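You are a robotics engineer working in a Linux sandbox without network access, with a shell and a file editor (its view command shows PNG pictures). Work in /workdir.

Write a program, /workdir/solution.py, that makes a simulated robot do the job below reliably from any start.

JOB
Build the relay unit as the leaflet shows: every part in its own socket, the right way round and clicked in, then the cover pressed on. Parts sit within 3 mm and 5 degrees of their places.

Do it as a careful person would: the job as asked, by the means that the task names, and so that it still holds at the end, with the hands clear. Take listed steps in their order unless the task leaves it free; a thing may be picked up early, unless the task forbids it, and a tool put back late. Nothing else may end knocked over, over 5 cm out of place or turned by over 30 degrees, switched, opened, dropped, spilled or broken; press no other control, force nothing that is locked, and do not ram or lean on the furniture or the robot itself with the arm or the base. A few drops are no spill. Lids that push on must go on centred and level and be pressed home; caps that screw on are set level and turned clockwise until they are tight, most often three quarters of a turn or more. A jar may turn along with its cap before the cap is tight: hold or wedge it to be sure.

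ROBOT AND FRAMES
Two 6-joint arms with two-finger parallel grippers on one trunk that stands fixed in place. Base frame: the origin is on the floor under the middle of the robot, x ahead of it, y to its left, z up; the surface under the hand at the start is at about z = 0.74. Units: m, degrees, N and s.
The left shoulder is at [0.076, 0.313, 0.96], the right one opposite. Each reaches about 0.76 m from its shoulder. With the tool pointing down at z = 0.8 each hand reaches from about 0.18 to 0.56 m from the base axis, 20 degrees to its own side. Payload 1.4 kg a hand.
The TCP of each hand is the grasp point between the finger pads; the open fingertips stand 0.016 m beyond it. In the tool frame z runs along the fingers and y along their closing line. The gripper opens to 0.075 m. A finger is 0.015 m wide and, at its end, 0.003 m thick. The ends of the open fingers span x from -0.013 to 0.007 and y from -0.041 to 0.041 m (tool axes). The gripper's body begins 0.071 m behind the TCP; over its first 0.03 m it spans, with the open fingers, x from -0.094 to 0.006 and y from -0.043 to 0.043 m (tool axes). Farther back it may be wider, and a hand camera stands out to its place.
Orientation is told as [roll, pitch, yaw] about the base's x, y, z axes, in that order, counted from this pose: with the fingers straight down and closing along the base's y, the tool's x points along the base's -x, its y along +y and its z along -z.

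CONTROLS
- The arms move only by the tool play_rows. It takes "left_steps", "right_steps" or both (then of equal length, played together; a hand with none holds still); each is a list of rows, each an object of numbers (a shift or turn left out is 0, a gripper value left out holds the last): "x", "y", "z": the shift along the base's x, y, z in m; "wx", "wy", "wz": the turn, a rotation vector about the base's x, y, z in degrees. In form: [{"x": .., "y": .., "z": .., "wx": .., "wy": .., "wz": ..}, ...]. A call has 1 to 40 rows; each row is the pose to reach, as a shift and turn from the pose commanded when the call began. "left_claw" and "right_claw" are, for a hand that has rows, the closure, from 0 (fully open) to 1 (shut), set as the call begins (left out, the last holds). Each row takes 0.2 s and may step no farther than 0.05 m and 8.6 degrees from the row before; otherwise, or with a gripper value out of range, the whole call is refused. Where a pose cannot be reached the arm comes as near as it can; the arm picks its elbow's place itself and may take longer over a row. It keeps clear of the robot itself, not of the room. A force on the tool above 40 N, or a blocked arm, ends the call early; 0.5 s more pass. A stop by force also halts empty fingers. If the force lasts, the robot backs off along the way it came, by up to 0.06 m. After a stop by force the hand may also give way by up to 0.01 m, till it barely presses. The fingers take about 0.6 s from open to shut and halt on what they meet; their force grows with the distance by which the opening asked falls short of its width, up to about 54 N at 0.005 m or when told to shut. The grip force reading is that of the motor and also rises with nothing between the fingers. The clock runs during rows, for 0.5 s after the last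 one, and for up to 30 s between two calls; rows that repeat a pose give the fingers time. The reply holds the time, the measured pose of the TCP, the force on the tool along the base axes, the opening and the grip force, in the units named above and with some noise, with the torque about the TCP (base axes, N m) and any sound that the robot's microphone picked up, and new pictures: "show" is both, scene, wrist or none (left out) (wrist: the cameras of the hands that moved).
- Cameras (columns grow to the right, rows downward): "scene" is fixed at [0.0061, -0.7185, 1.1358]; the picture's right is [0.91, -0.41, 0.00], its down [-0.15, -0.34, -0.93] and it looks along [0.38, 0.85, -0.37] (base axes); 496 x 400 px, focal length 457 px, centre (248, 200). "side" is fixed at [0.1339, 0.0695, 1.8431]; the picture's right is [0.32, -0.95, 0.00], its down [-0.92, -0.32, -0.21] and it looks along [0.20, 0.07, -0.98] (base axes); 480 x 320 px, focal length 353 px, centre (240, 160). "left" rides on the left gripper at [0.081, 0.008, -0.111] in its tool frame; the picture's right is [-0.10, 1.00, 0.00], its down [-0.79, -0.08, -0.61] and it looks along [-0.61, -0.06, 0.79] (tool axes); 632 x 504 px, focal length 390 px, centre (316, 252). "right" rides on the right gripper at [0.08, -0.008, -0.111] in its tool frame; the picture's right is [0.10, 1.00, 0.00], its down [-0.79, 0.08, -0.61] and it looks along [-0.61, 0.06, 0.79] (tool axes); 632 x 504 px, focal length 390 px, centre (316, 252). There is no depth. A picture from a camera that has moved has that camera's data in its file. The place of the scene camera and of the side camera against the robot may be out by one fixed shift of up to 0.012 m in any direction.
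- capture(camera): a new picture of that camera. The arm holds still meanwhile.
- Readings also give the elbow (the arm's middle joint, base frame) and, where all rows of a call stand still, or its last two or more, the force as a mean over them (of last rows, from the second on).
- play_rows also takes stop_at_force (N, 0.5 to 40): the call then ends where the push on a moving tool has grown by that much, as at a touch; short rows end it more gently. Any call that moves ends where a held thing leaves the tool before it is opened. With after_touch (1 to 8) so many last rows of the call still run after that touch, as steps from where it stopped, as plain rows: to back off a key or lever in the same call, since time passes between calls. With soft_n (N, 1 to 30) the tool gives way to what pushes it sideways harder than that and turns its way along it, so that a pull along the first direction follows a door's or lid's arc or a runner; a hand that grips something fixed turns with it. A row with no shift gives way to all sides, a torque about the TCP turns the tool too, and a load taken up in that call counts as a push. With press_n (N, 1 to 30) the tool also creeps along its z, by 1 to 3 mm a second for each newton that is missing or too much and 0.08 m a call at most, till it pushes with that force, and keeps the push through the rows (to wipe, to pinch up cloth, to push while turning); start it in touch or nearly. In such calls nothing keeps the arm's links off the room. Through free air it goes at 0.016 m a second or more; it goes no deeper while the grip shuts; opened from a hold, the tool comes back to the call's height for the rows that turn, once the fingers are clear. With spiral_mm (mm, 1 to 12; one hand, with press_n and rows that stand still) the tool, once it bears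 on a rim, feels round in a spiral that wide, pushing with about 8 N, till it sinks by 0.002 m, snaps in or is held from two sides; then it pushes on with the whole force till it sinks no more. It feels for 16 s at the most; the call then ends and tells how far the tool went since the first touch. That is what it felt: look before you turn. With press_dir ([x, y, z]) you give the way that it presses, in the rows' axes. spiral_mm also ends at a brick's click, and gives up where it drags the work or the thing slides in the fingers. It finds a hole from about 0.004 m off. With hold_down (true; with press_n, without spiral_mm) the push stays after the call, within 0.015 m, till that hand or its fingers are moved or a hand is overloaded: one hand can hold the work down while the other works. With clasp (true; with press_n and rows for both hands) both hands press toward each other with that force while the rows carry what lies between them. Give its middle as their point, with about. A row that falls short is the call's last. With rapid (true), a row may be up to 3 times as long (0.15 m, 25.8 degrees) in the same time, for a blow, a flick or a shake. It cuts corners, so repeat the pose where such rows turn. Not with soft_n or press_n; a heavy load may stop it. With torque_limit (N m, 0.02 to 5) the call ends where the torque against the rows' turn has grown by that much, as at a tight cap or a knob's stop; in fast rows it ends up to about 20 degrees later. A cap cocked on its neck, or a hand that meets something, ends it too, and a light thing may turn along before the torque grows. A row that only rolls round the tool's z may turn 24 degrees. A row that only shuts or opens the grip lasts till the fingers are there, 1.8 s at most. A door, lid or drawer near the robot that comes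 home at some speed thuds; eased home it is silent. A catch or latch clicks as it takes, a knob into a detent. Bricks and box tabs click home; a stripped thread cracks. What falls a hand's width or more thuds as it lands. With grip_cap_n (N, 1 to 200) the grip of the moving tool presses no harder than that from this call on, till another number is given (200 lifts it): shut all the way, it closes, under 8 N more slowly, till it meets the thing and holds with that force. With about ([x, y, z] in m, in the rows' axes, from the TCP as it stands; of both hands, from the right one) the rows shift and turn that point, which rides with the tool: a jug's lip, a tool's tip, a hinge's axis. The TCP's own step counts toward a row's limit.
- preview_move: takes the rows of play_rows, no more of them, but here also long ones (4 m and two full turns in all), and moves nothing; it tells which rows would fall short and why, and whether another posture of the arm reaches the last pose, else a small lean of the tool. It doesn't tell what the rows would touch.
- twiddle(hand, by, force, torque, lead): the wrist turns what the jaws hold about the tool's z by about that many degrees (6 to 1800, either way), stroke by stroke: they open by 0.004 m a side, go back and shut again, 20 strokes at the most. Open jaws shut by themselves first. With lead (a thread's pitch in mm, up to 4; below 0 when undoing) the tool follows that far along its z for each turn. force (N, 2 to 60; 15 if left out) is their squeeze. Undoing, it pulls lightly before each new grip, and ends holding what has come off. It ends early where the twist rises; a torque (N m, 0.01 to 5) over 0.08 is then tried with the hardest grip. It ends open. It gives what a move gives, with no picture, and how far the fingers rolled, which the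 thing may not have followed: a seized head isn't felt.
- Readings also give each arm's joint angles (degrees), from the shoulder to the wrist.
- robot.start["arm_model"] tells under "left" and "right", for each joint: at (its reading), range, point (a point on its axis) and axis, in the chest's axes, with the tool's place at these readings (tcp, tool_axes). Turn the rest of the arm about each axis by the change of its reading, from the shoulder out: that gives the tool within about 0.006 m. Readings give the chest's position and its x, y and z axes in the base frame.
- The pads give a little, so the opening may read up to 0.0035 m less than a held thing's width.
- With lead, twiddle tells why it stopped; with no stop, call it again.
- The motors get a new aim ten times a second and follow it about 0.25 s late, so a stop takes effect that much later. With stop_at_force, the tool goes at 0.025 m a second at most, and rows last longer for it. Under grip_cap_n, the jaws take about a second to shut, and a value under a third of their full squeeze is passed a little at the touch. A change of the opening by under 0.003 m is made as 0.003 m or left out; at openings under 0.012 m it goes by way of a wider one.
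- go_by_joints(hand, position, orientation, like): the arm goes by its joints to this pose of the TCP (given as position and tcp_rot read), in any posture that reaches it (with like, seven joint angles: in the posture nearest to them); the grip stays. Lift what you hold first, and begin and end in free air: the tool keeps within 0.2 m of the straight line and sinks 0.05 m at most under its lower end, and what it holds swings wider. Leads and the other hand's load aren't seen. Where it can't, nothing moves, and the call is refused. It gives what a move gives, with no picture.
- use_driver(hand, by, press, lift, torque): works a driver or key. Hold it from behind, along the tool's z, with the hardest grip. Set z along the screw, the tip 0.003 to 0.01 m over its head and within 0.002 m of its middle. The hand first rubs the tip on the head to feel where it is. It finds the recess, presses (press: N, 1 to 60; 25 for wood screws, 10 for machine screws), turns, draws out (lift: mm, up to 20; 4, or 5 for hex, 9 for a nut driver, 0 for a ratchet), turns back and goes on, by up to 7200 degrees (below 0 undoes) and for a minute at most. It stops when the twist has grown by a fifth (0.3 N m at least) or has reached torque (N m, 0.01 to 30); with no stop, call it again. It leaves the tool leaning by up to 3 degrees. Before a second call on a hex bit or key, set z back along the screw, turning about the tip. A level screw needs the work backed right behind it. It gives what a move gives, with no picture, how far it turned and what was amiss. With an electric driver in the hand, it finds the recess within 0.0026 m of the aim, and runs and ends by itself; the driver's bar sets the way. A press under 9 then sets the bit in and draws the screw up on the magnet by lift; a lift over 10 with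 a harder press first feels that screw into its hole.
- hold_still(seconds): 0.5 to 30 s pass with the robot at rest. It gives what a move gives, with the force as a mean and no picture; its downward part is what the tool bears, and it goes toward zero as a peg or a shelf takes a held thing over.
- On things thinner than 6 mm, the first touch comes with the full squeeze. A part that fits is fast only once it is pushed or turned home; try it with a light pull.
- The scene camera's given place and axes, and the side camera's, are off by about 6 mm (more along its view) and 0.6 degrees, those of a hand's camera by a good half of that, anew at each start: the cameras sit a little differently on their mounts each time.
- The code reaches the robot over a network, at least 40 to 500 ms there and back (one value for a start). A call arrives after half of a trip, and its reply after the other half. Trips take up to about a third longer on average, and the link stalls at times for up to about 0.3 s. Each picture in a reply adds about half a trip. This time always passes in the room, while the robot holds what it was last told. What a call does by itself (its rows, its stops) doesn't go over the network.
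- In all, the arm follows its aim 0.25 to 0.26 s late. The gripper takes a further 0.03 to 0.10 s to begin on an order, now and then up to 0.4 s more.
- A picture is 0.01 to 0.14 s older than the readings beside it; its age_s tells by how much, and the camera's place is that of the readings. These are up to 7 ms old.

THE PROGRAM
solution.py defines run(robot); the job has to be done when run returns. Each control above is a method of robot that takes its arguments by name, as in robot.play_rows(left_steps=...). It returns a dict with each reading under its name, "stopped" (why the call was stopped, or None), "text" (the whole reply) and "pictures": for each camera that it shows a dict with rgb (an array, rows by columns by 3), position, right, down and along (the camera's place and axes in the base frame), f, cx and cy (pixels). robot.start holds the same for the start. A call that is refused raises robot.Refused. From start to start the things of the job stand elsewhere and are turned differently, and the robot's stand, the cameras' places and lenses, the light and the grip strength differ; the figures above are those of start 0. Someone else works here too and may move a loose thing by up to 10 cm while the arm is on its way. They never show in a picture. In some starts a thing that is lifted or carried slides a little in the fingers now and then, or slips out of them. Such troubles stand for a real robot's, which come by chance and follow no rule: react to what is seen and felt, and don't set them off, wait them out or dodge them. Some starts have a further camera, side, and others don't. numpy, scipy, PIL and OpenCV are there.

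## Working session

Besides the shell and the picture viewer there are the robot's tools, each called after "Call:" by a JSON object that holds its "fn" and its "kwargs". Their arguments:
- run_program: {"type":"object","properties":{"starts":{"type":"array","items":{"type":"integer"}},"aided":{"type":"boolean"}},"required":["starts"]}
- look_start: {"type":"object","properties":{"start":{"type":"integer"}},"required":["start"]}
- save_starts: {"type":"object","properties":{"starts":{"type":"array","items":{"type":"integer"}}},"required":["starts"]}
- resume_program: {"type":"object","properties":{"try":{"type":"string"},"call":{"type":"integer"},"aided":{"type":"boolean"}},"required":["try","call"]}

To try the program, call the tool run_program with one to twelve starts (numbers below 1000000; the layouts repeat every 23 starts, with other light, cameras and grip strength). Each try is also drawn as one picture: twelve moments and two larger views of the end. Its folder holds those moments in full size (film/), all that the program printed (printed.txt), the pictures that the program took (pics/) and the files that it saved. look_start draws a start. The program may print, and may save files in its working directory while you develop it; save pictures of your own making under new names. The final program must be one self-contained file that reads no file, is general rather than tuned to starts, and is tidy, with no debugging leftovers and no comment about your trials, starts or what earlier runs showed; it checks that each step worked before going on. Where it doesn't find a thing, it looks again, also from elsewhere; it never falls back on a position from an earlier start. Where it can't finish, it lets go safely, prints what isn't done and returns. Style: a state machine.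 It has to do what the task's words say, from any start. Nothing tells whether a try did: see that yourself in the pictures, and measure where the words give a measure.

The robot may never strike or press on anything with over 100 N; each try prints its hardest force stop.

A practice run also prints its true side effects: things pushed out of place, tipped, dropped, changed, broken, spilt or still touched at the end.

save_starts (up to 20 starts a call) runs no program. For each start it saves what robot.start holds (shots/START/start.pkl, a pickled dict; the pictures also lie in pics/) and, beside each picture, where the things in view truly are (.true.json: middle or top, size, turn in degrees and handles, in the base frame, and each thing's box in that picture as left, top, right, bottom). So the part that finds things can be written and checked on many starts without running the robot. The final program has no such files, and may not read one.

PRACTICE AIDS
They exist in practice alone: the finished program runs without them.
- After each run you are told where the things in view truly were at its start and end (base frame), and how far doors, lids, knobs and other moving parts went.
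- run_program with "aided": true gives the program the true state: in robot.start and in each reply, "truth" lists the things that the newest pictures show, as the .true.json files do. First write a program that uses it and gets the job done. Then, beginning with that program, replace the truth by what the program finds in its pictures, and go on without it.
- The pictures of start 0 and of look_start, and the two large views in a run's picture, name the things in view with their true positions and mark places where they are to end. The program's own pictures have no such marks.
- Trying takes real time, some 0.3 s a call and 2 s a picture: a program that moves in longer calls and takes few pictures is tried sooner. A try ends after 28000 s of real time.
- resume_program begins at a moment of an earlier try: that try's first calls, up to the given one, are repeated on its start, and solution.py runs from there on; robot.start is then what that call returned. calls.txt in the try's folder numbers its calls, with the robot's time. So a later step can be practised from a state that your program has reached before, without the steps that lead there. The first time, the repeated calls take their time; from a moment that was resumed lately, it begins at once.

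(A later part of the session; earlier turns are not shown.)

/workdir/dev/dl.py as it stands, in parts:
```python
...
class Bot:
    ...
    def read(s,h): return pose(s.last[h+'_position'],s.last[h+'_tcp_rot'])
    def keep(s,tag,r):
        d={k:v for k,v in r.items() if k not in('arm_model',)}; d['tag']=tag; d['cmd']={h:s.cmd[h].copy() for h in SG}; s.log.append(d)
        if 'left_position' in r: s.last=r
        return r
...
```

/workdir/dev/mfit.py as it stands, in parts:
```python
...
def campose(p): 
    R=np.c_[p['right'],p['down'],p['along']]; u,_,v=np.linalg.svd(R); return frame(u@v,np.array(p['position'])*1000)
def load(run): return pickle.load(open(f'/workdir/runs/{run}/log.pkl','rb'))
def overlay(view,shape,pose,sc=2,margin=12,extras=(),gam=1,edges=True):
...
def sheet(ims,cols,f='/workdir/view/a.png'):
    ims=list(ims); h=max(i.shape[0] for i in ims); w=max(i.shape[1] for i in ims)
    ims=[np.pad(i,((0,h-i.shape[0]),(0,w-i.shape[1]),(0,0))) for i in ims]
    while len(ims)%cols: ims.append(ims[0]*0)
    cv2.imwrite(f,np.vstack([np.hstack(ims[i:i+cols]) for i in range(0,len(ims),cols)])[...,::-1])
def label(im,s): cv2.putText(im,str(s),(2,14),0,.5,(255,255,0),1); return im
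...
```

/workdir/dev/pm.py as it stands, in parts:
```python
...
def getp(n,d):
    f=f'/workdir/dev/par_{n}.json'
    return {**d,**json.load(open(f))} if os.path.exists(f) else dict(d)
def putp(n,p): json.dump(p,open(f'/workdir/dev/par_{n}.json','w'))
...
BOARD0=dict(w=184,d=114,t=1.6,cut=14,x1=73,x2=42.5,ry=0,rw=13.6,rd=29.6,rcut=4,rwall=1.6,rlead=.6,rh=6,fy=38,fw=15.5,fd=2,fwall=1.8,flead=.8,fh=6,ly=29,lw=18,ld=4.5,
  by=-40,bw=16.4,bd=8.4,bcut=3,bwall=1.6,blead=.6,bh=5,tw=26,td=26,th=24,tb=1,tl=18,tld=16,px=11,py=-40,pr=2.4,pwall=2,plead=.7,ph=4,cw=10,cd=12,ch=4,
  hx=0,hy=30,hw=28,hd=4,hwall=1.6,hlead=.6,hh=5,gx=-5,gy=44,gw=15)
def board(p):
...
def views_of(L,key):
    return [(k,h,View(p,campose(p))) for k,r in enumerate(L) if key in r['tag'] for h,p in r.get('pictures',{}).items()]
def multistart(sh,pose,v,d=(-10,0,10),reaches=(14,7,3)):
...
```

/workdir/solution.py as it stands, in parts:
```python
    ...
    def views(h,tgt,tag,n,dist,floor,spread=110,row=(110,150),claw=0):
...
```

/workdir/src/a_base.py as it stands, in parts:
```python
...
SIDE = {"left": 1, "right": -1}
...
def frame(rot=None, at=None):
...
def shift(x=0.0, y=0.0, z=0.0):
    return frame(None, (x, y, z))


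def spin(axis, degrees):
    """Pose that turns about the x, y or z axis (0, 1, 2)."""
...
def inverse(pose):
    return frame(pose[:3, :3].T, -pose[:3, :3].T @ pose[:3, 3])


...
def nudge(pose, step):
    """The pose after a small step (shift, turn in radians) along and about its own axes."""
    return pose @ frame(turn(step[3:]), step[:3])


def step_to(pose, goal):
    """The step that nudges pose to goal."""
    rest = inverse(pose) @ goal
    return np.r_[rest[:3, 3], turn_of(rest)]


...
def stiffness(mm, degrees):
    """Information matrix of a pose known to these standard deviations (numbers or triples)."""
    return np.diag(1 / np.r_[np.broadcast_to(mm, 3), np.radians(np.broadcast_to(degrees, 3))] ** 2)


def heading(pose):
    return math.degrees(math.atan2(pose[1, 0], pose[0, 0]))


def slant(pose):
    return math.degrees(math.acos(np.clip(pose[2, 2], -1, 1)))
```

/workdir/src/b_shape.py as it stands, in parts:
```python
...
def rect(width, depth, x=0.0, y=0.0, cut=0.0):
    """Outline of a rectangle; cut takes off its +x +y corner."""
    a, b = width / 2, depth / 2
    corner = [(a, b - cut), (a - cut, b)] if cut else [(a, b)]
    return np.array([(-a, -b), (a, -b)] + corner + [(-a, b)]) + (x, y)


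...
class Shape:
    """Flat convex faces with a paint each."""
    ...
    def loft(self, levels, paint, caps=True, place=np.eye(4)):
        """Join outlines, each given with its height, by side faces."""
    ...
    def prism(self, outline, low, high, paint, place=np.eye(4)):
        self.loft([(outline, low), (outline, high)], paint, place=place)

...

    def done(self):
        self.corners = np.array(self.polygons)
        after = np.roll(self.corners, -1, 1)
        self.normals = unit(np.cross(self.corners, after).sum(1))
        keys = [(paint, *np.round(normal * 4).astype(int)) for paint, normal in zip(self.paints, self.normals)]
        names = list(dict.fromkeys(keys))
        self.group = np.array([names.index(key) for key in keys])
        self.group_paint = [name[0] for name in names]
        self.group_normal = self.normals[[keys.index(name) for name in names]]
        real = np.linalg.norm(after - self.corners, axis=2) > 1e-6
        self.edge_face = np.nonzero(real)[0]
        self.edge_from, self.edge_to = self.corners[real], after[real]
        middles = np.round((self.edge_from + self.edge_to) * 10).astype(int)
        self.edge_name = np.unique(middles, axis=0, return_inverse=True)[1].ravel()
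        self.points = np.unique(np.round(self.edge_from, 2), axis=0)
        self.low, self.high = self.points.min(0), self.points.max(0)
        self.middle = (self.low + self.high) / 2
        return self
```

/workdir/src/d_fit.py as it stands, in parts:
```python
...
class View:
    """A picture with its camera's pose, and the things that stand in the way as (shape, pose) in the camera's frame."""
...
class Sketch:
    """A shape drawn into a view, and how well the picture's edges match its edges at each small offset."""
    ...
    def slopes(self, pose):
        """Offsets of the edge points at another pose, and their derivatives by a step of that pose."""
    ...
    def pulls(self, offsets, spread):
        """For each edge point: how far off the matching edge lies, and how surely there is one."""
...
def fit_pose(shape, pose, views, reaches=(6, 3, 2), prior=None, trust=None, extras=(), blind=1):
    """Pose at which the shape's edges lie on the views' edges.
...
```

View /workdir/start0/pics/000_scene.png

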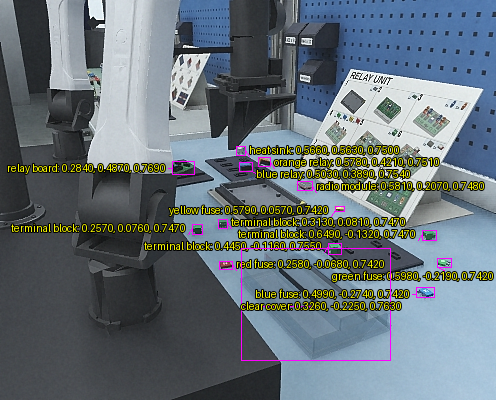

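```bash
cd /workdir/dev; cat > t1.py <<'E'
from pm import *
for s in (1,4,8):
    L=load(f'007_start{s}')
    from collections import Counter
    print(s,Counter(r['tag'] for r in L if r.get('pictures')))
    print([ (t['name'] if 'name' in t else t) for t in L[0]['truth']][:3]); 
print(L[0]['truth'][0])
L=load('007_start1')
V=views_of(L,'nest')
sheet([v.rgb for k,h,v in V[2:50:12]],2)
E
python t1.py
```

```text
1 Counter({'nest': 60, 'relay board:0': 10, 'clear cover:15': 10, 'home': 4, 'orange relay:1': 4, 'blue relay:4': 4, 'blue relay:7': 4, 'orange relay:10': 4, 'green fuse:11': 4, 'radio module:13': 4, 'heat sink:14': 4, 'red fuse:2': 4, 'terminal block:3': 4, 'yellow fuse:5': 4, 'terminal block:6': 4, 'blue fuse:8': 4, 'terminal block:9': 4, 'terminal block:12': 4, 'start': 1})
['relay board', 'orange relay', 'red fuse']
4 Counter({'nest': 40, 'relay board:0': 10, 'clear cover:15': 10, 'home': 4, 'orange relay:1': 4, 'terminal block:3': 4, 'blue relay:4': 4, 'blue relay:7': 4, 'orange relay:10': 4, 'radio module:13': 4, 'heat sink:14': 4, 'red fuse:2': 4, 'yellow fuse:5': 4, 'terminal block:6': 4, 'blue fuse:8': 4, 'terminal block:12': 4, 'start': 1})
['relay board', 'orange relay', 'red fuse']
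8 Counter({'nest': 40, 'relay board:0': 10, 'clear cover:15': 10, 'home': 4, 'orange relay:1': 4, 'red fuse:2': 4, 'blue relay:4': 4, 'blue relay:7': 4, 'terminal block:9': 4, 'radio module:13': 4, 'heat sink:14': 4, 'terminal block:3': 4, 'terminal block:6': 4, 'blue fuse:8': 4, 'green fuse:11': 4, 'terminal block:12': 4, 'start': 1})
['relay board', 'orange relay', 'red fuse']
{'name': 'relay board', 'centre': [0.313, 0.434, 0.768], 'size': [0.184, 0.114, 0.026], 'yaw': 101.0, 'tilt': 9, 'foot_top_z': [0.74, 0.795]}
```

View /workdir/view/a.png

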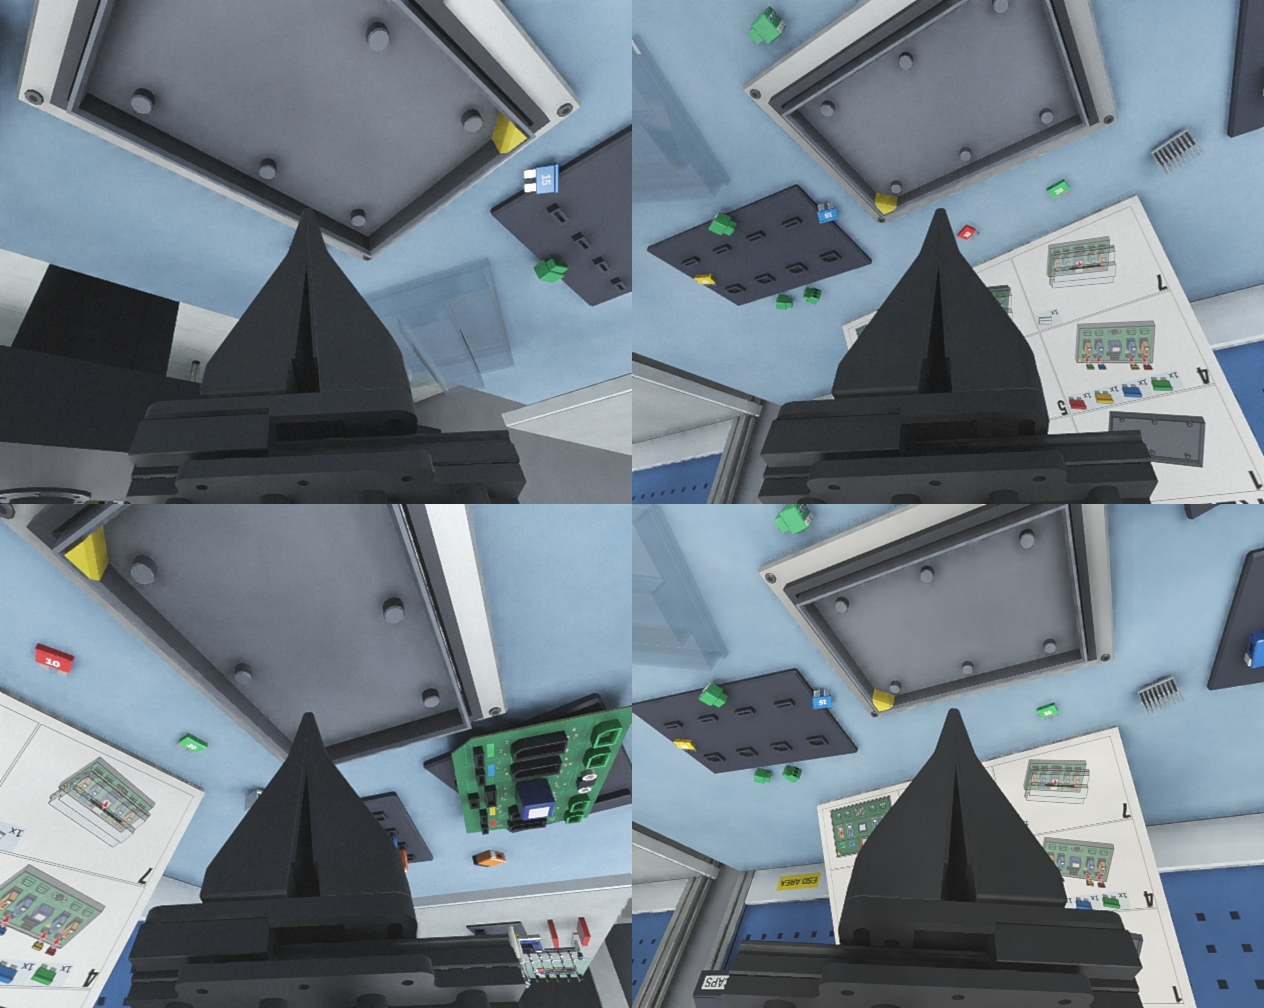

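```bash
cd /workdir/dev; cat > t1.py <<'E'
from pm import *
L=load('005_start1')
for k,r in enumerate(L):
    if r.get('pictures'): print(k,r['tag'],list(r['pictures']),r['left_opening'],r['right_opening'])
V=[(k,h,v) for k,h,v in views_of(L,'side') if h=='right']
ims=[label((255*(v.rgb/255.)**.6).astype('u1'),k) for k,h,v in V[:5]]+[(255*(L[0]['pictures']['left']['rgb']/255.)**.6).astype('u1')]
sheet(ims,2)
E
python t1.py | head -40
```

```text
0 start ['scene', 'right', 'left', 'side'] 0.075 0.075
4 side-50 ['right'] 0.0381 0.075
6 side-5 ['right'] 0.0381 0.075
8 side40 ['right'] 0.0381 0.075
10 side-95 ['right'] 0.0381 0.075
12 side-140 ['right'] 0.0381 0.075
14 near ['right'] 0.0 0.075
16 low ['right'] 0.0 0.075
18 low ['right'] 0.0745 0.075
20  ['left'] 0.0745 0.075
21 step0 ['left'] 0.0745 0.075
22 step0 ['left'] 0.0745 0.075
23 step0 ['left'] 0.0745 0.075
24 step0 ['left'] 0.0745 0.075
25 step0 ['left'] 0.0745 0.075
26 step0 ['left'] 0.0745 0.075
27 step0 ['left'] 0.0745 0.075
28 step0 ['left'] 0.0745 0.075
29 step0 ['left'] 0.0745 0.075
30 step0 ['left'] 0.0745 0.075
31 step0 ['left'] 0.0745 0.075
32 step0 ['left'] 0.0745 0.075
33 step0 ['left'] 0.0745 0.075
34 step0 ['left'] 0.0745 0.075
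35 step0 ['left'] 0.0745 0.075
36 step0 ['left'] 0.0745 0.075
37 step0 ['left'] 0.0745 0.075
38 step0 ['left'] 0.0745 0.075
39 step1 ['left'] 0.0745 0.075
40 step1 ['left'] 0.0745 0.075
41 step1 ['left'] 0.0745 0.075
42 step1 ['left'] 0.0745 0.075
43 step1 ['left'] 0.0745 0.075
44 step1 ['left'] 0.0745 0.075
45 step1 ['left'] 0.0745 0.075
46 step1 ['left'] 0.0745 0.075
47 step1 ['left'] 0.0745 0.075
48 step1 ['left'] 0.0745 0.075
49 step1 ['left'] 0.0745 0.075
50 step1 ['left'] 0.0745 0.075
```

View /workdir/view/a.png

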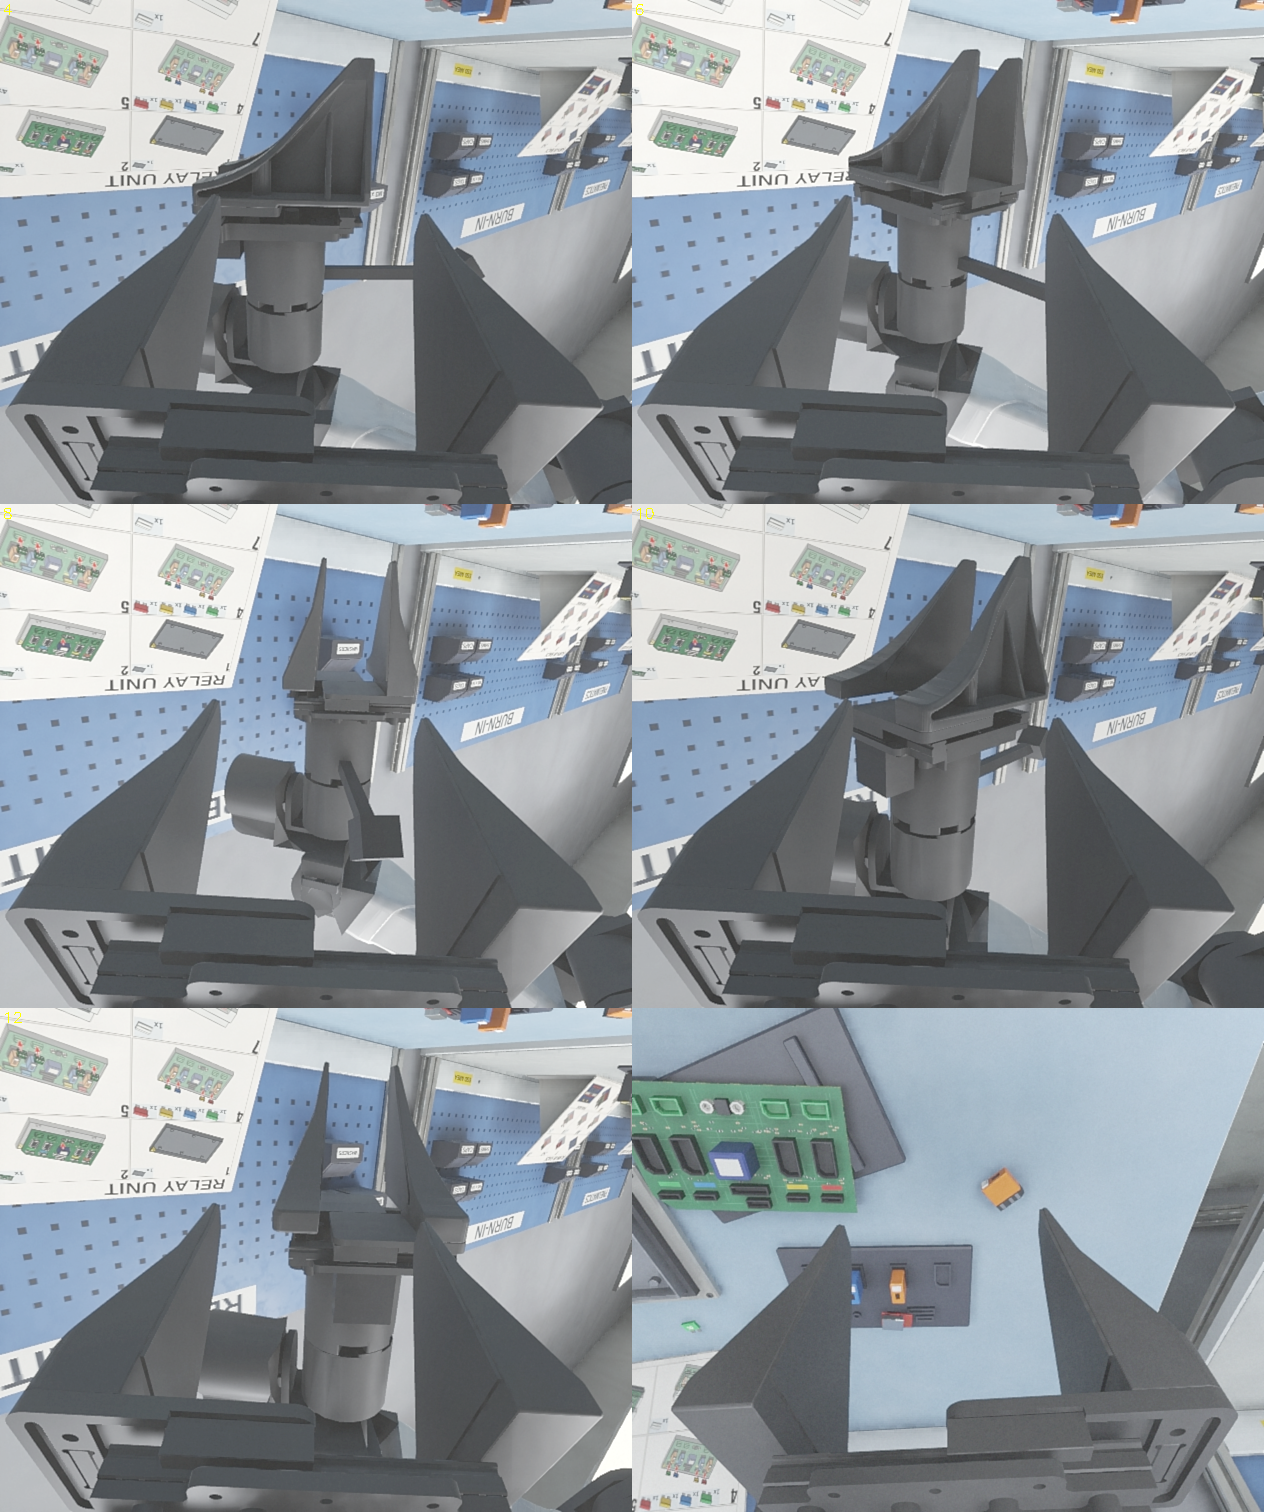

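```bash
cd /workdir/dev; cat >> mfit.py <<'E'
def bundle2(build,par,free,groups,passes=(4,3,2,2),sig=3.,extra=None,quiet=False,extras=None):
    """groups: dicts with pose, prior, trust, views=[(view,key)]; build(par,key). pose is shared by the group's views."""
    par=dict(par); p0=dict(par); sg=np.array([sig.get(k,sig['*']) if isinstance(sig,dict) else sig for k in free]+[3.]*(4 if extra else 0))
    for reach in passes:
        cache={}
        def get(key):
            if key not in cache:
                sh=build(par,key); dS=[]
                for k in free:
                    q=dict(par); q[k]+=.05; s2=build(q,key); dS.append(((s2.edge_from-sh.edge_from)/.05,(s2.edge_to-sh.edge_to)/.05))
                cache[key]=sh,np.array(dS)
            return cache[key]
        data=[]
        for g in groups:
            its=[]
            for v,key in g['views']:
                sh,dS=get(key); sk=Sketch(v,sh,g['pose'],reach,True,g.get('extras',()))
                if sk.count<15: continue
                o,J=sk.slopes(g['pose'])
                Jp=((dS[:,0,sk.edge]*(1-sk.share)+dS[:,1,sk.edge]*sk.share)*J[:,:3]).sum(2).T if free else np.zeros((sk.count,0))
                if extra:
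                    c=(sk.pixels-v.centre); rn=(c*sk.normals).sum(1)
                    Jp=np.c_[Jp,rn/100,rn*(c**2).sum(1)/v.focal**2/100,sk.normals]
                sk.faces=sk.drawn=sk.labels=sk.pure=None; its.append((sk,J,Jp))
            if its: data.append([g,its,np.zeros(6)])
        n=len(sg); dp=np.zeros(n); pri=np.r_[[p0[k]-par[k] for k in free],np.zeros(n-len(free))]
        for spread in np.geomspace(reach*.6,.6,10):
            A=np.diag(1/sg**2); b=A@(pri-dp); keep=[]; res=[]
            for g,its,dx in data:
                tr=g.get('trust',stiffness(10,10)); H=tr.copy(); r=tr@(step_to(g['pose'],g.get('prior',g['pose']))-dx); B=np.zeros((6,n)); fo=wa=0
                for sk,J,Jp in its:
                    gp,s=sk.pulls(J@dx+Jp@dp,spread); w=s**2/(.3+spread**2)*g.get('w',1); gp=gp*(1+.25/spread**2); res.append(((w*gp*gp).sum(),w.sum()))
                    H+=(J.T*w)@J; B+=(J.T*w)@Jp; r+=J.T@(w*gp); A+=(Jp.T*w)@Jp; b+=Jp.T@(w*gp); fo+=s@sk.strength; wa+=sk.strength.sum()
                g['info']=H-tr; g['q']=fo/wa; H=np.linalg.inv(H); A-=B.T@H@B; b-=B.T@H@r; keep.append((H,B,r))
            st=np.linalg.solve(A,b) if n else np.zeros(0); dp+=st
            for d,(H,B,r) in zip(data,keep): d[2]=d[2]+H@(r-B@st)
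        for g,its,dx in data: g['pose']=nudge(g['pose'],dx)
        for k,d in zip(free,dp): par[k]=float(par[k]+d)
    sd=np.sqrt(np.diag(np.linalg.inv(A))) if n else np.zeros(0); res=np.sum(res,0)
    if not quiet: print(' '.join(f'{k}={par[k]:.2f}'+(f'(±{s:.1f})' if s>.15 else '') for k,s in zip(free,sd)),'| rms px %.2f q %.2f'%(np.sqrt(res[0]/res[1]),np.mean([d[0]['q'] for d in data])), ('lens df%% k1%% dcx dcy %s ± %s'%(dp[len(free):],sd[len(free):])) if extra else '')
    return par
def toolpose(r,h):
    a,b,c=r[h+'_tcp_rot']; return frame((spin(2,c)@spin(1,b)@spin(0,a))[:3,:3]@np.diag([-1,1,-1.]),np.array(r[h+'_position'])*1000)
def start_of(s): return pickle.load(open(f'/workdir/shots/{s}/start.pkl','rb'))
E
cat >> pm.py <<'E'
ZS=[16,14.5,6,-4,-14,-26,-38,-50,-60,-71]
FING0=dict(zt=16,zb=-71)
for i,(xf,xb,yi,yo) in enumerate(zip([4.5,6,6,6,6,6,6,6,6,6],[-5,-7.5,-15,-24,-33,-43,-54,-70,-94,-94],[0,0,0,0,0,0,.8,1.6,2.2,3],[1.5,2.2,3.5,5,7,10.5,14,17.5,20,20.5])):
    FING0.update({f'xf{i}':xf,f'xb{i}':xb,f'yi{i}':yi,f'yo{i}':yo})
def fingers(p,opening):
    s=Shape(); zs=[p['zt'],p['zt']-1.5]+ZS[2:-1]+[p['zb']]
    for sg in(-1,1):
        lv=[]
        for i,z in enumerate(zs):
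            xf,xb,yi,yo=(p[k+str(i)] for k in('xf','xb','yi','yo'))
            lv.append((rect(xf-xb,yo-yi,(xf+xb)/2,sg*(opening/2+(yi+yo)/2)),z))
        s.loft(lv[::-1],'finger')
    return s.done()
E
cat > t2.py <<'E'
from pm import *
G=[]
for s in range(12):
    L=load(f'006_start{s}')
    for h in SIDE:
        vs=[]
        rs=[L[0]]+[r for r in L[1:] if h in r.get('pictures',{})][:6:3]
        for r in rs:
            p=r['pictures'][h]; vs.append((View(p,np.eye(4)),round(r[h+'_opening']*1000/5)*5))
        pri=inverse(campose(L[0]['pictures'][h]))@toolpose(L[0],h)
        G.append(dict(views=vs,pose=pri,prior=pri,trust=stiffness(3,.4),name=(s,h),w=.2))
    del L
print([(k) for v,k in G[0]['views']],[g['views'][0][0].focal for g in G])
par=FING0
for g in G:
    best=None
    for dy in(-3,0,3):
        for dx in(-3,0,3):
            v,k=g['views'][0]; f=fit_pose(fingers(par,k),g['prior']@shift(dx,dy),[v],(14,7,3),g['prior'],stiffness(3,.1),blind=0)
            if best is None or f.quality>best.quality: best=f
    g['pose']=best.pose; print(g['name'],step_to(g['prior'],g['pose'])*[1,1,1,57,57,57],round(best.quality,2))
pickle.dump([g['pose'] for g in G],open('pf.pkl','wb'))
sheet([overlay(v,fingers(par,k),g['pose'],1,gam=.6) for g in G[:2] for v,k in g['views'][:2]],2)
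E
time python t2.py
```

```text
[75, 0, 0] [389.6, 389.6, 389.6, 389.6, 389.6, 389.6, 389.6, 389.6, 389.6, 389.6, 389.6, 389.6, 389.6, 389.6, 389.6, 389.6, 389.6, 389.6, 389.6, 389.6, 389.6, 389.6, 389.6, 389.6]
(0, 'left') [ 0.95  1.59 -2.01 -0.07 -0.27  0.2 ] 0.42
(0, 'right') [ 0.87 -1.56  1.94  0.38  0.   -0.21] 0.42
(1, 'left') [ 1.04 -3.   -0.43  0.3  -0.15  0.  ] 0.44
(1, 'right') [ 1.95  2.36  1.18  0.34  0.01 -0.35] 0.46
(2, 'left') [ 5.58  0.74 -0.56 -0.31 -0.19  0.32] 0.46
(2, 'right') [-1.11 -0.54  3.35  0.16 -0.08 -0.27] 0.39
(3, 'left') [ 0.13 -0.64 -0.22 -0.12 -0.11  0.17] 0.42
(3, 'right') [ 0.21  0.62 -1.08  0.46 -0.23 -0.36] 0.52
(4, 'left') [ 4.09  3.26 -0.62 -0.01 -0.15 -0.11] 0.41
(4, 'right') [ 0.88 -0.65 -2.85  0.03 -0.07 -0.15] 0.43
(5, 'left') [-0.48  0.94  1.72  0.12  0.07 -0.01] 0.44
(5, 'right') [ 5.23  0.98 -4.73 -0.07 -0.18  0.01] 0.5
(6, 'left') [-1.42 -1.19 -0.19 -0.02 -0.1   0.15] 0.52
(6, 'right') [ 8.    0.69 -3.25 -0.09 -0.35 -0.05] 0.48
(7, 'left') [ 4.19  1.11 -1.76 -0.29  0.11  0.08] 0.45
(7, 'right') [-1.55  0.85  3.33 -0.31 -0.52 -0.13] 0.45
(8, 'left') [ 6.35 -2.    0.02  0.4  -0.15 -0.11] 0.43
(8, 'right') [ 4.64 -1.11  2.19 -0.01 -0.14  0.08] 0.47
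(9, 'left') [ 1.45 -1.2   0.34  0.16  0.1  -0.11] 0.49
(9, 'right') [ 4.09  2.46  0.51  0.22 -0.03 -0.3 ] 0.44
(10, 'left') [ 4.02 -2.53 -3.07 -0.28 -0.33  0.22] 0.47
(10, 'right') [ 7.37 -0.33 -2.18  0.12 -0.21  0.04] 0.43
(11, 'left') [ 1.17  1.35 -1.15 -0.32  0.04  0.22] 0.45
(11, 'right') [ 3.46 -1.97 -4.09  0.02 -0.34 -0.2 ] 0.46
real	0m11.392s
user	0m11.069s
sys	0m0.401s
```

View /workdir/view/a.png

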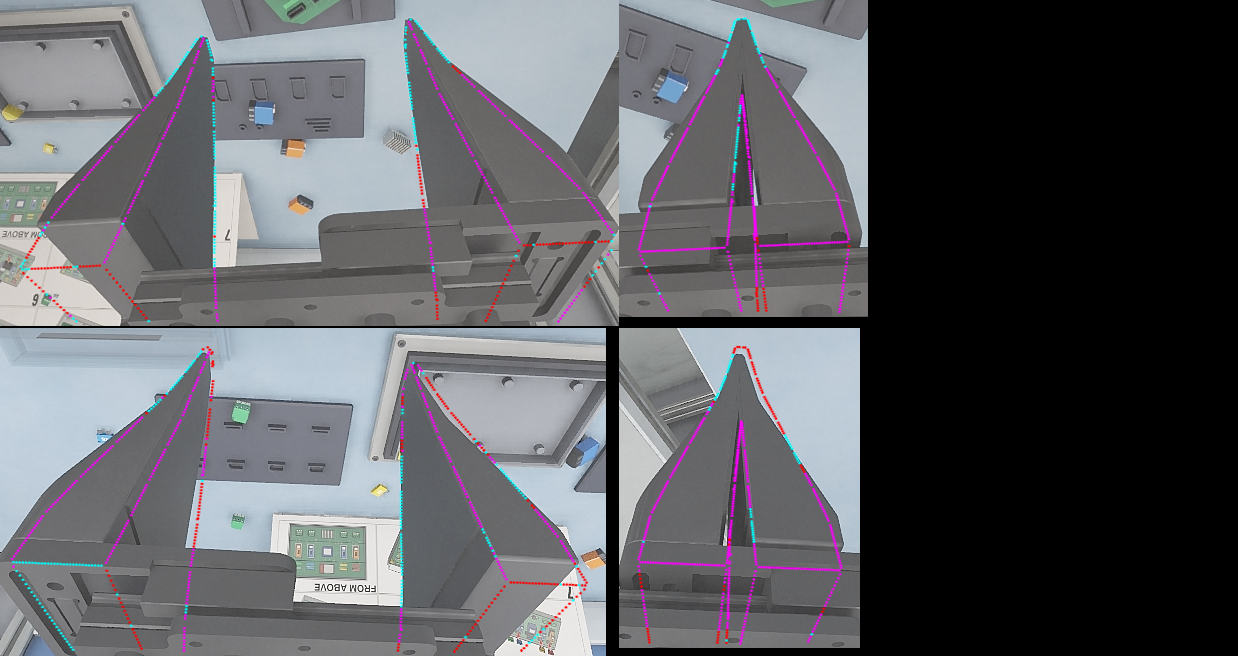

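```bash
cd /workdir; python - <<'E'
import re
s=open('src/b_shape.py').read()
s=s.replace('''    def done(self):
''','''    def done(self, shaded=True):
        """Get ready for drawing; without shaded, faces of one paint all look alike."""
''').replace("keys = [(paint, *np.round(normal * 4).astype(int))","keys = [(paint, *np.round(normal * 4 * shaded).astype(int))")
open('src/b_shape.py','w').write(s)
s=open('dev/pm.py').read()
s=s[:s.index('ZS=')]+'''ZS=[16,14.5,6,-4,-14,-26,-38,-50,-58,-64]
FING0=dict(zt=16)
for i,(xf,xb,yi,yo) in enumerate(zip([4.5,6,6,6,6,6,6,6,6,6],[-5,-7.5,-15,-24,-33,-43,-54,-70,-85,-94],[0,0,0,0,0,0,.8,1.6,2.2,2.6],[1.5,2.2,3.5,5.2,8,12.5,17,21,22,22.5])):
    FING0.update({f'xf{i}':xf,f'xb{i}':xb,f'yi{i}':yi,f'yo{i}':yo})
def fingers(p,opening):
    s=Shape(); zs=[p['zt'],p['zt']-1.5]+ZS[2:]
    for sg in(-1,1):
        lv=[]
        for i,z in enumerate(zs):
            xf,xb,yi,yo=(p[k+str(i)] for k in('xf','xb','yi','yo'))
            lv.append((rect(xf-xb,yo-yi,(xf+xb)/2,sg*(opening/2+(yi+yo)/2)),z))
        s.loft(lv[::-1],'finger')
    return s.done(False)
PALM=Shape(); PALM.prism(rect(102,130,-43),-95,-61,'finger'); PALM.done(False)
'''
open('dev/pm.py','w').write(s)
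E
cd dev; cat > t2.py <<'E'
from pm import *
G=[]
for s in range(12):
    L=load(f'006_start{s}')
    for h in SIDE:
        vs=[]
        rs=[L[0]]+[r for r in L[1:] if h in r.get('pictures',{})][:6:3]
        pri=inverse(campose(L[0]['pictures'][h]))@toolpose(L[0],h)
        for r in rs:
            p=r['pictures'][h]; vs.append((View(p,np.eye(4)),round(r[h+'_opening']*1000/5)*5)); vs[-1][0].blockers=[(PALM,pri)]
        G.append(dict(views=vs,pose=pri,prior=pri,trust=stiffness(3,.4),name=(s,h),w=.2))
    del L
L=load('005_start1'); S=[]
for k in (4,6,8,10,12,14,16,18):
    r=L[k]; v=View(r['pictures']['right'],campose(r['pictures']['right'])); pri=toolpose(r,'left'); o=round(r['left_opening']*1000,1)
    v.blockers=[(fingers(FING0,75),inverse(v.pose)@toolpose(r,'right')),(PALM,inverse(v.pose)@pri)]
    best=None
    for d in itertools.product((-8,0,8),repeat=3):
        f=fit_pose(fingers(FING0,o),pri@shift(*d),[v],(14,7,3),pri,stiffness(10,2),blind=0)
        if best is None or f.quality>best.quality: best=f
    print(k,o,step_to(pri,best.pose)*[1,1,1,57,57,57],round(best.quality,2))
    S.append(dict(views=[(v,o)],pose=best.pose,prior=pri,trust=stiffness(10,4),name=k))
par=FING0; free=[k for k in par if k not in('yi0','yi1','yi2','yi3','yi4')]
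for g in G:
    best=None
    for dy in(-3,0,3):
        for dx in(-3,0,3):
            v,k=g['views'][0]; f=fit_pose(fingers(par,k),g['prior']@shift(dx,dy),[v],(14,7,3),g['prior'],stiffness(3,.1),blind=0)
            if best is None or f.quality>best.quality: best=f
    g['pose']=best.pose
par=bundle2(fingers,par,free,G+S,(10,6,4,3,2,2),sig=1.)
par=bundle2(fingers,par,free,G+S,(4,3,2,2),sig=1.)
putp('fing',par)
E=np.array([step_to(g['prior'],g['pose'])*[1,1,1,57.3,57.3,57.3] for g in G]); print(E.mean(0),E.std(0),[round(g['q'],2) for g in G+S])
for g in S: print(g['name'],step_to(g['prior'],g['pose'])*[1,1,1,57,57,57])
pickle.dump({g['name']:g['pose'] for g in G+S},open('pf.pkl','wb'))
sheet([overlay(v,fingers(par,k),g['pose'],1,gam=.6) for g in G[:2] for v,k in g['views'][:2]]+[overlay(v,fingers(par,k),g['pose'],1.6,gam=.6) for g in S[:4] for v,k in g['views'][:2]],2)
E
time python t2.py
```

```text
4 38.1 [ 5.57 19.94 -4.13 -1.76 -2.62  0.52] 0.91
6 38.1 [-1.38  5.98 -5.26  0.55 -1.95 -3.41] 0.9
8 38.1 [11.1   0.63 -7.42  2.27 -7.35 -0.87] 0.78
10 38.1 [ 7.96  1.58 -5.2  -5.12  2.89  3.55] 0.84
12 38.1 [-2.43 -3.33 -6.28 -3.96  3.37 -2.96] 0.75
14 0.0 [ 5.96 15.7  -2.7   1.79 -3.52  0.86] 0.9
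16 0.0 [ 4.45 15.05 -2.4  -2.97 -0.52  3.22] 0.93
18 74.5 [ 2.73 16.74 -5.95 -3.92 -0.74  3.76] 0.93
zt=14.91 xf0=4.11(±0.3) xb0=-5.47(±0.5) yo0=0.09(±0.5) xf1=5.06(±0.3) xb1=-7.67(±0.3) yo1=1.68 xf2=5.77(±0.3) xb2=-14.39(±0.3) yo2=2.73 xf3=5.68(±0.2) xb3=-22.55(±0.3) yo3=4.58 xf4=5.80(±0.2) xb4=-30.25(±0.2) yo4=6.22 xf5=6.06(±0.2) xb5=-41.11(±0.3) yi5=1.07 yo5=10.93 xf6=6.11(±0.2) xb6=-52.28(±0.3) yi6=1.25(±0.2) yo6=15.94 xf7=5.86(±0.2) xb7=-69.33(±0.4) yi7=1.63 yo7=21.16 xf8=7.24(±0.2) xb8=-86.50(±0.7) yi8=2.04 yo8=22.74 xf9=6.01(±0.3) xb9=-93.82(±0.6) yi9=1.89(±0.3) yo9=22.83 | rms px 0.34 q 0.87 
zt=14.08 xf0=4.87(±0.5) xb0=-5.80(±0.5) yo0=-0.21 xf1=5.46(±0.2) xb1=-7.49(±0.3) yo1=1.67 xf2=5.92(±0.3) xb2=-13.51(±0.3) yo2=2.66 xf3=5.90(±0.2) xb3=-21.85(±0.3) yo3=4.50 xf4=5.94(±0.2) xb4=-29.53(±0.2) yo4=6.11 xf5=6.30(±0.2) xb5=-40.46(±0.3) yi5=1.02 yo5=10.68 xf6=6.28(±0.2) xb6=-51.49(±0.3) yi6=1.38 yo6=15.77 xf7=6.10(±0.2) xb7=-68.77(±0.4) yi7=1.78 yo7=20.92 xf8=7.32(±0.2) xb8=-87.81(±0.5) yi8=2.22 yo8=22.73 xf9=6.36(±0.3) xb9=-93.66(±0.6) yi9=1.30(±0.3) yo9=22.84 | rms px 0.34 q 0.87 
[ 2.11 -0.31 -0.28  0.07 -0.01  0.  ] [2.93 1.63 3.58 0.17 0.2  0.23] [np.float64(0.88), np.float64(0.86), np.float64(0.9), np.float64(0.9), np.float64(0.89), np.float64(0.88), np.float64(0.89), np.float64(0.85), np.float64(0.88), np.float64(0.89), np.float64(0.9), np.float64(0.89), np.float64(0.9), np.float64(0.9), np.float64(0.87), np.float64(0.9), np.float64(0.91), np.float64(0.89), np.float64(0.89), np.float64(0.89), np.float64(0.86), np.float64(0.89), np.float64(0.88), np.float64(0.89), np.float64(0.89), np.float64(0.81), np.float64(0.78), np.float64(0.73), np.float64(0.74), np.float64(0.89), np.float64(0.94), np.float64(0.89)]
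4 [ 2.87 -1.78 -3.83 -1.3  -2.12 -0.37]
6 [ 9.92 -8.32 -5.    0.92 -1.59 -1.16]
8 [ 9.2   0.7  -1.59  2.55 -2.62 -1.49]
10 [-3.51 -7.32 -4.47 -4.58  2.12  0.95]
12 [-10.29  -1.87  -4.63  -2.96   3.99  -0.96]
14 [ 4.11  2.33 -1.23 -2.49 -1.85  0.33]
16 [ 2.16  3.08 -2.64 -1.05 -1.4   2.86]
18 [ 0.71  6.58 -2.92 -0.86 -1.58  2.9 ]
real	0m22.435s
user	0m22.085s
sys	0m0.436s
```

View /workdir/view/a.png

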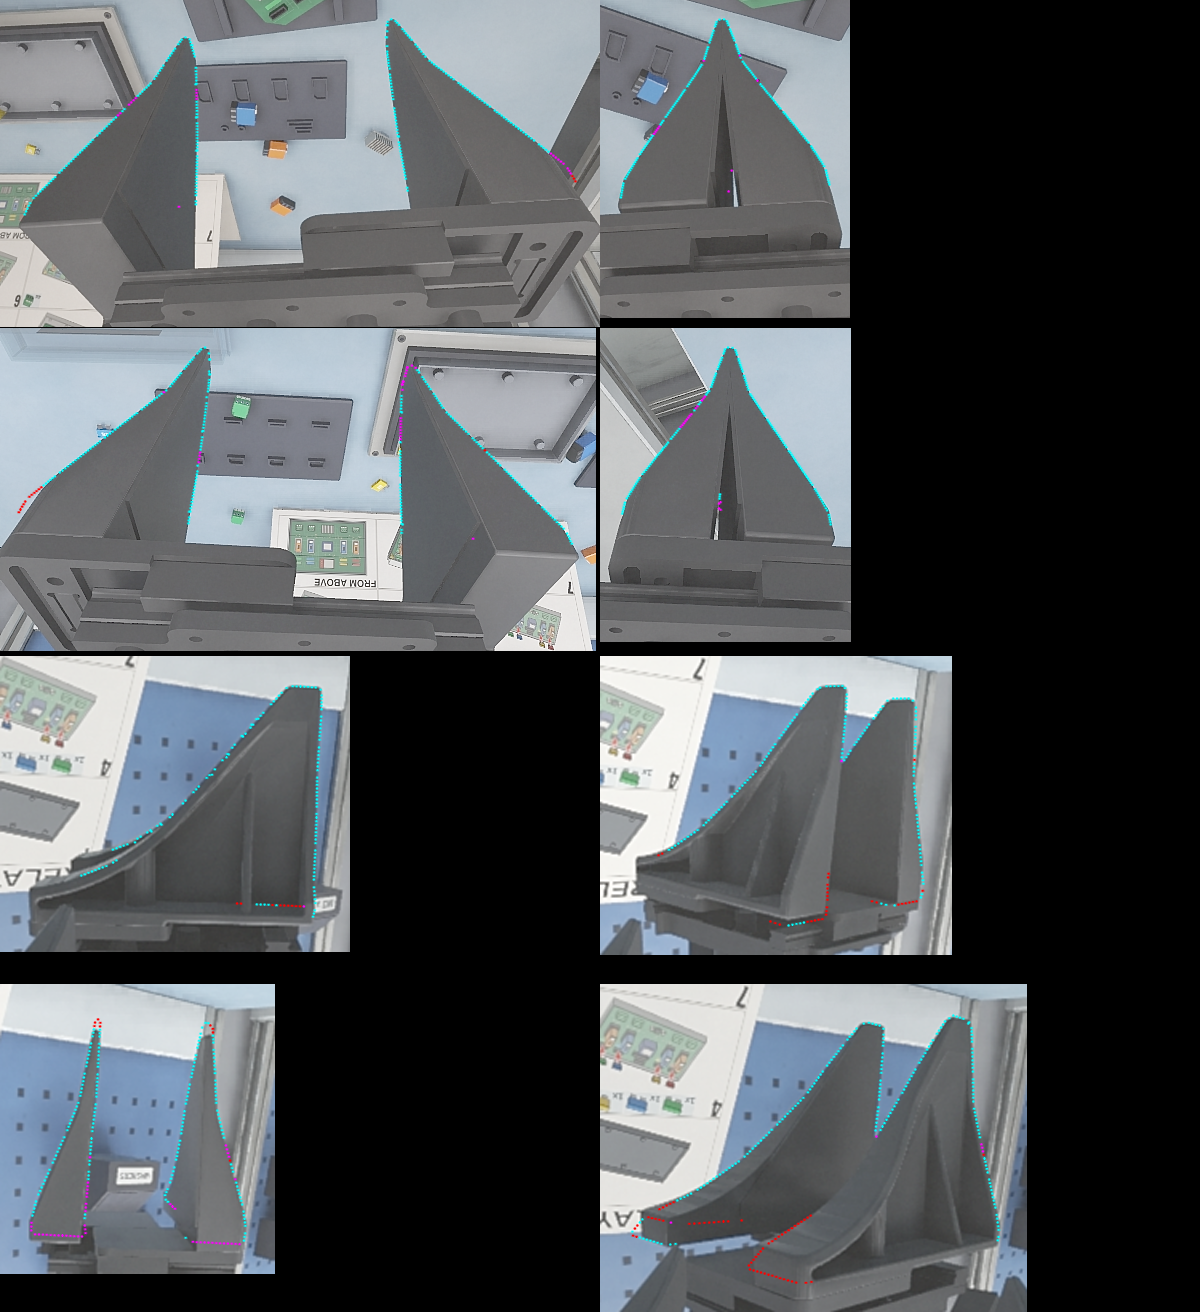

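```bash
cd /workdir/dev; cat >> pm.py <<'E'
FP=getp('fing',FING0); _fc={}
def fing(o):
    o=round(o*2)/2
    if o not in _fc: _fc[o]=fingers(FP,o)
    return _fc[o]
_mc={}
def mount(L,h,name):
    "tool pose in the camera frame, from the fingers"
    if (name,h) not in _mc:
        pri=inverse(campose(L[0]['pictures'][h]))@toolpose(L[0],h)
        v=View(L[0]['pictures'][h],np.eye(4)); v.blockers=[(PALM,pri)]
        best=max((fit_pose(fing(75),pri@shift(dx,dy),[v],(14,7,3,2),pri,stiffness(3,.3),blind=0) for dx in(-3,0,3) for dy in(-3,0,3)),key=lambda f:f.quality)
        _mc[name,h]=best.pose
    return _mc[name,h]
def hviews(run,key):
    L=load(run); out=[]
    for k,r in enumerate(L):
        if key in r['tag']:
            for h,p in r.get('pictures',{}).items():
                if h not in SIDE: continue
                m=mount(L,h,run); v=View(p,toolpose(r,h)@inverse(m)); v.blockers=[(fing(r[h+'_opening']*1000),m),(PALM,m)]
                v.hand=h; v.k=k; v.run=run; v.rec={a:b for a,b in r.items() if a!='pictures'}; v.mount=m; out.append(v)
    return out
def truth_pose(t,dz=0,dyaw=0): return shift(*(np.array(t['centre'])*1000+(0,0,dz)))@spin(2,t['yaw']+dyaw)
E
cat > t3.py <<'E'
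from pm import *
G=[]; sh=board(BOARD0)
for s in (1,4,8):
    for v in hviews(f'007_start{s}','relay board'):
        t=[t for t in v.rec['truth'] if t['name']=='relay board']
        if not t: continue
        f=max((multistart(sh,truth_pose(t[0],-11,dy),v) for dy in (90,-90)),key=lambda f:f.quality)
        print(s,v.k,t[0]['tilt'],round(f.quality,2),f.count,round(heading(f.pose)),round(slant(f.pose),1))
        G.append(dict(views=[(v,0)],pose=f.pose,q=f.quality,name=(s,v.k)))
pickle.dump({g['name']:(g['pose'],g['q']) for g in G},open('pb.pkl','wb'))
E
time python t3.py
```

```text
1 33 0 0.22 1066 -5 5.1
1 34 0 0.24 1204 173 2.1
1 35 0 0.23 716 -12 5.4
1 36 0 0.21 994 -9 4.2
1 37 0 0.25 1116 173 0.6
1 38 0 0.31 1156 -7 6.1
1 39 0 0.26 859 -6 3.8
1 40 0 0.23 1069 -6 8.4
1 41 0 0.22 1085 172 2.1
1 42 0 0.22 1351 -5 9.2
4 23 5 0.32 658 -100 7.5
4 24 5 0.29 921 -101 9.0
4 25 5 0.27 810 78 2.3
4 26 5 0.27 1021 78 3.8
4 27 5 0.25 1213 76 2.0
4 28 5 0.26 1242 -100 14.1
4 29 5 0.28 956 77 2.8
4 30 5 0.34 662 -102 6.3
4 31 5 0.29 748 83 5.1
4 32 5 0.33 940 -98 15.0
8 23 9 0.23 1004 -169 8.3
8 24 9 0.2 1316 9 8.3
8 25 9 0.28 666 -170 5.3
8 26 9 0.3 811 10 3.5
8 27 9 0.24 1117 9 4.1
8 28 9 0.24 1205 8 4.7
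8 29 9 0.24 1175 -171 1.2
8 30 9 0.22 1203 -168 2.4
8 31 9 0.25 1020 -175 10.1
8 32 9 0.25 1272 12 2.7
real	0m37.151s
user	0m37.056s
sys	0m0.175s
```

```bash
cd /workdir/dev; sed -i 's/for dy in (90,-90)/for dy in (0,180)/' t3.py; python t3.py | awk '{printf "%s | ", $0} END{print ""}'; cat > t4.py <<'E'
from pm import *
P=pickle.load(open('pb.pkl','rb')); G=[]
for s in (1,4,8):
    for v in hviews(f'007_start{s}','relay board'):
        p,q=P[s,v.k]
        if q>.42: G.append(dict(views=[(v,0)],pose=p,name=(s,v.k)))
par=getp('board',BOARD0); free=[k for k in par if k not in('w','d')]
par=bundle2(lambda p,k:board(p),par,free,G,(6,4,3,2),sig=2.)
putp('board',par); P.update({g['name']:(g['pose'],g['q']) for g in G}); pickle.dump(P,open('pb.pkl','wb'))
sh=board(par); G.sort(key=lambda g:-g['q'])
sheet([overlay(g['views'][0][0],sh,g['pose'],2.5)[:700,:1300] for g in G[:2]],1)
E
time python t4.py
```

```text
1 33 0 0.6 845 -98 4.2 | 1 34 0 0.49 986 -98 3.8 | 1 35 0 0.61 698 -96 2.6 | 1 36 0 0.54 962 -98 2.5 | 1 37 0 0.71 1194 -97 1.1 | 1 38 0 0.52 1282 -97 1.6 | 1 39 0 0.63 1016 -97 2.4 | 1 40 0 0.58 850 -97 2.8 | 1 41 0 0.58 703 -97 4.4 | 1 42 0 0.6 1045 -97 3.6 | 4 23 5 0.66 1056 167 9.0 | 4 24 5 0.55 1284 167 4.3 | 4 25 5 0.56 647 167 5.2 | 4 26 5 0.56 962 167 6.4 | 4 27 5 0.67 1055 168 5.9 | 4 28 5 0.49 1092 167 5.3 | 4 29 5 0.52 972 168 5.0 | 4 30 5 0.59 997 167 4.7 | 4 31 5 0.52 1023 168 6.6 | 4 32 5 0.57 1314 167 4.4 | 8 23 9 0.63 647 99 5.1 | 8 24 9 0.53 1063 99 8.2 | 8 25 9 0.59 861 100 4.2 | 8 26 9 0.55 1137 98 5.3 | 8 27 9 0.74 1233 99 6.5 | 8 28 9 0.51 1155 98 5.6 | 8 29 9 0.6 936 99 5.8 | 8 30 9 0.66 842 99 7.2 | 8 31 9 0.65 725 99 7.1 | 8 32 9 0.62 1232 99 5.6 | 
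t=1.91 cut=14.73 x1=72.08 x2=41.01 ry=-0.01 rw=14.20 rd=30.00 rcut=3.90 rwall=1.62 rlead=0.50 rh=8.18 fy=39.03 fw=15.49 fd=2.39 fwall=2.02 flead=0.83 fh=7.22 ly=30.21 lw=18.38 ld=4.78 by=-40.98 bw=16.06 bd=9.01 bcut=2.81 bwall=1.99 blead=1.01 bh=7.05 tw=27.91 td=23.94 th=23.87 tb=1.40 tl=18.45 tld=14.46 px=11.50 py=-41.03 pr=2.42 pwall=2.41 plead=0.70(±2.0) ph=5.35 cw=10.03 cd=11.77 ch=4.97 hx=-0.01 hy=31.97 hw=29.40 hd=5.35 hwall=1.76 hlead=0.56 hh=6.23 gx=-4.02 gy=46.01 gw=17.41 | rms px 0.27 q 0.83 
real	0m6.149s
user	0m7.015s
sys	0m0.148s
```

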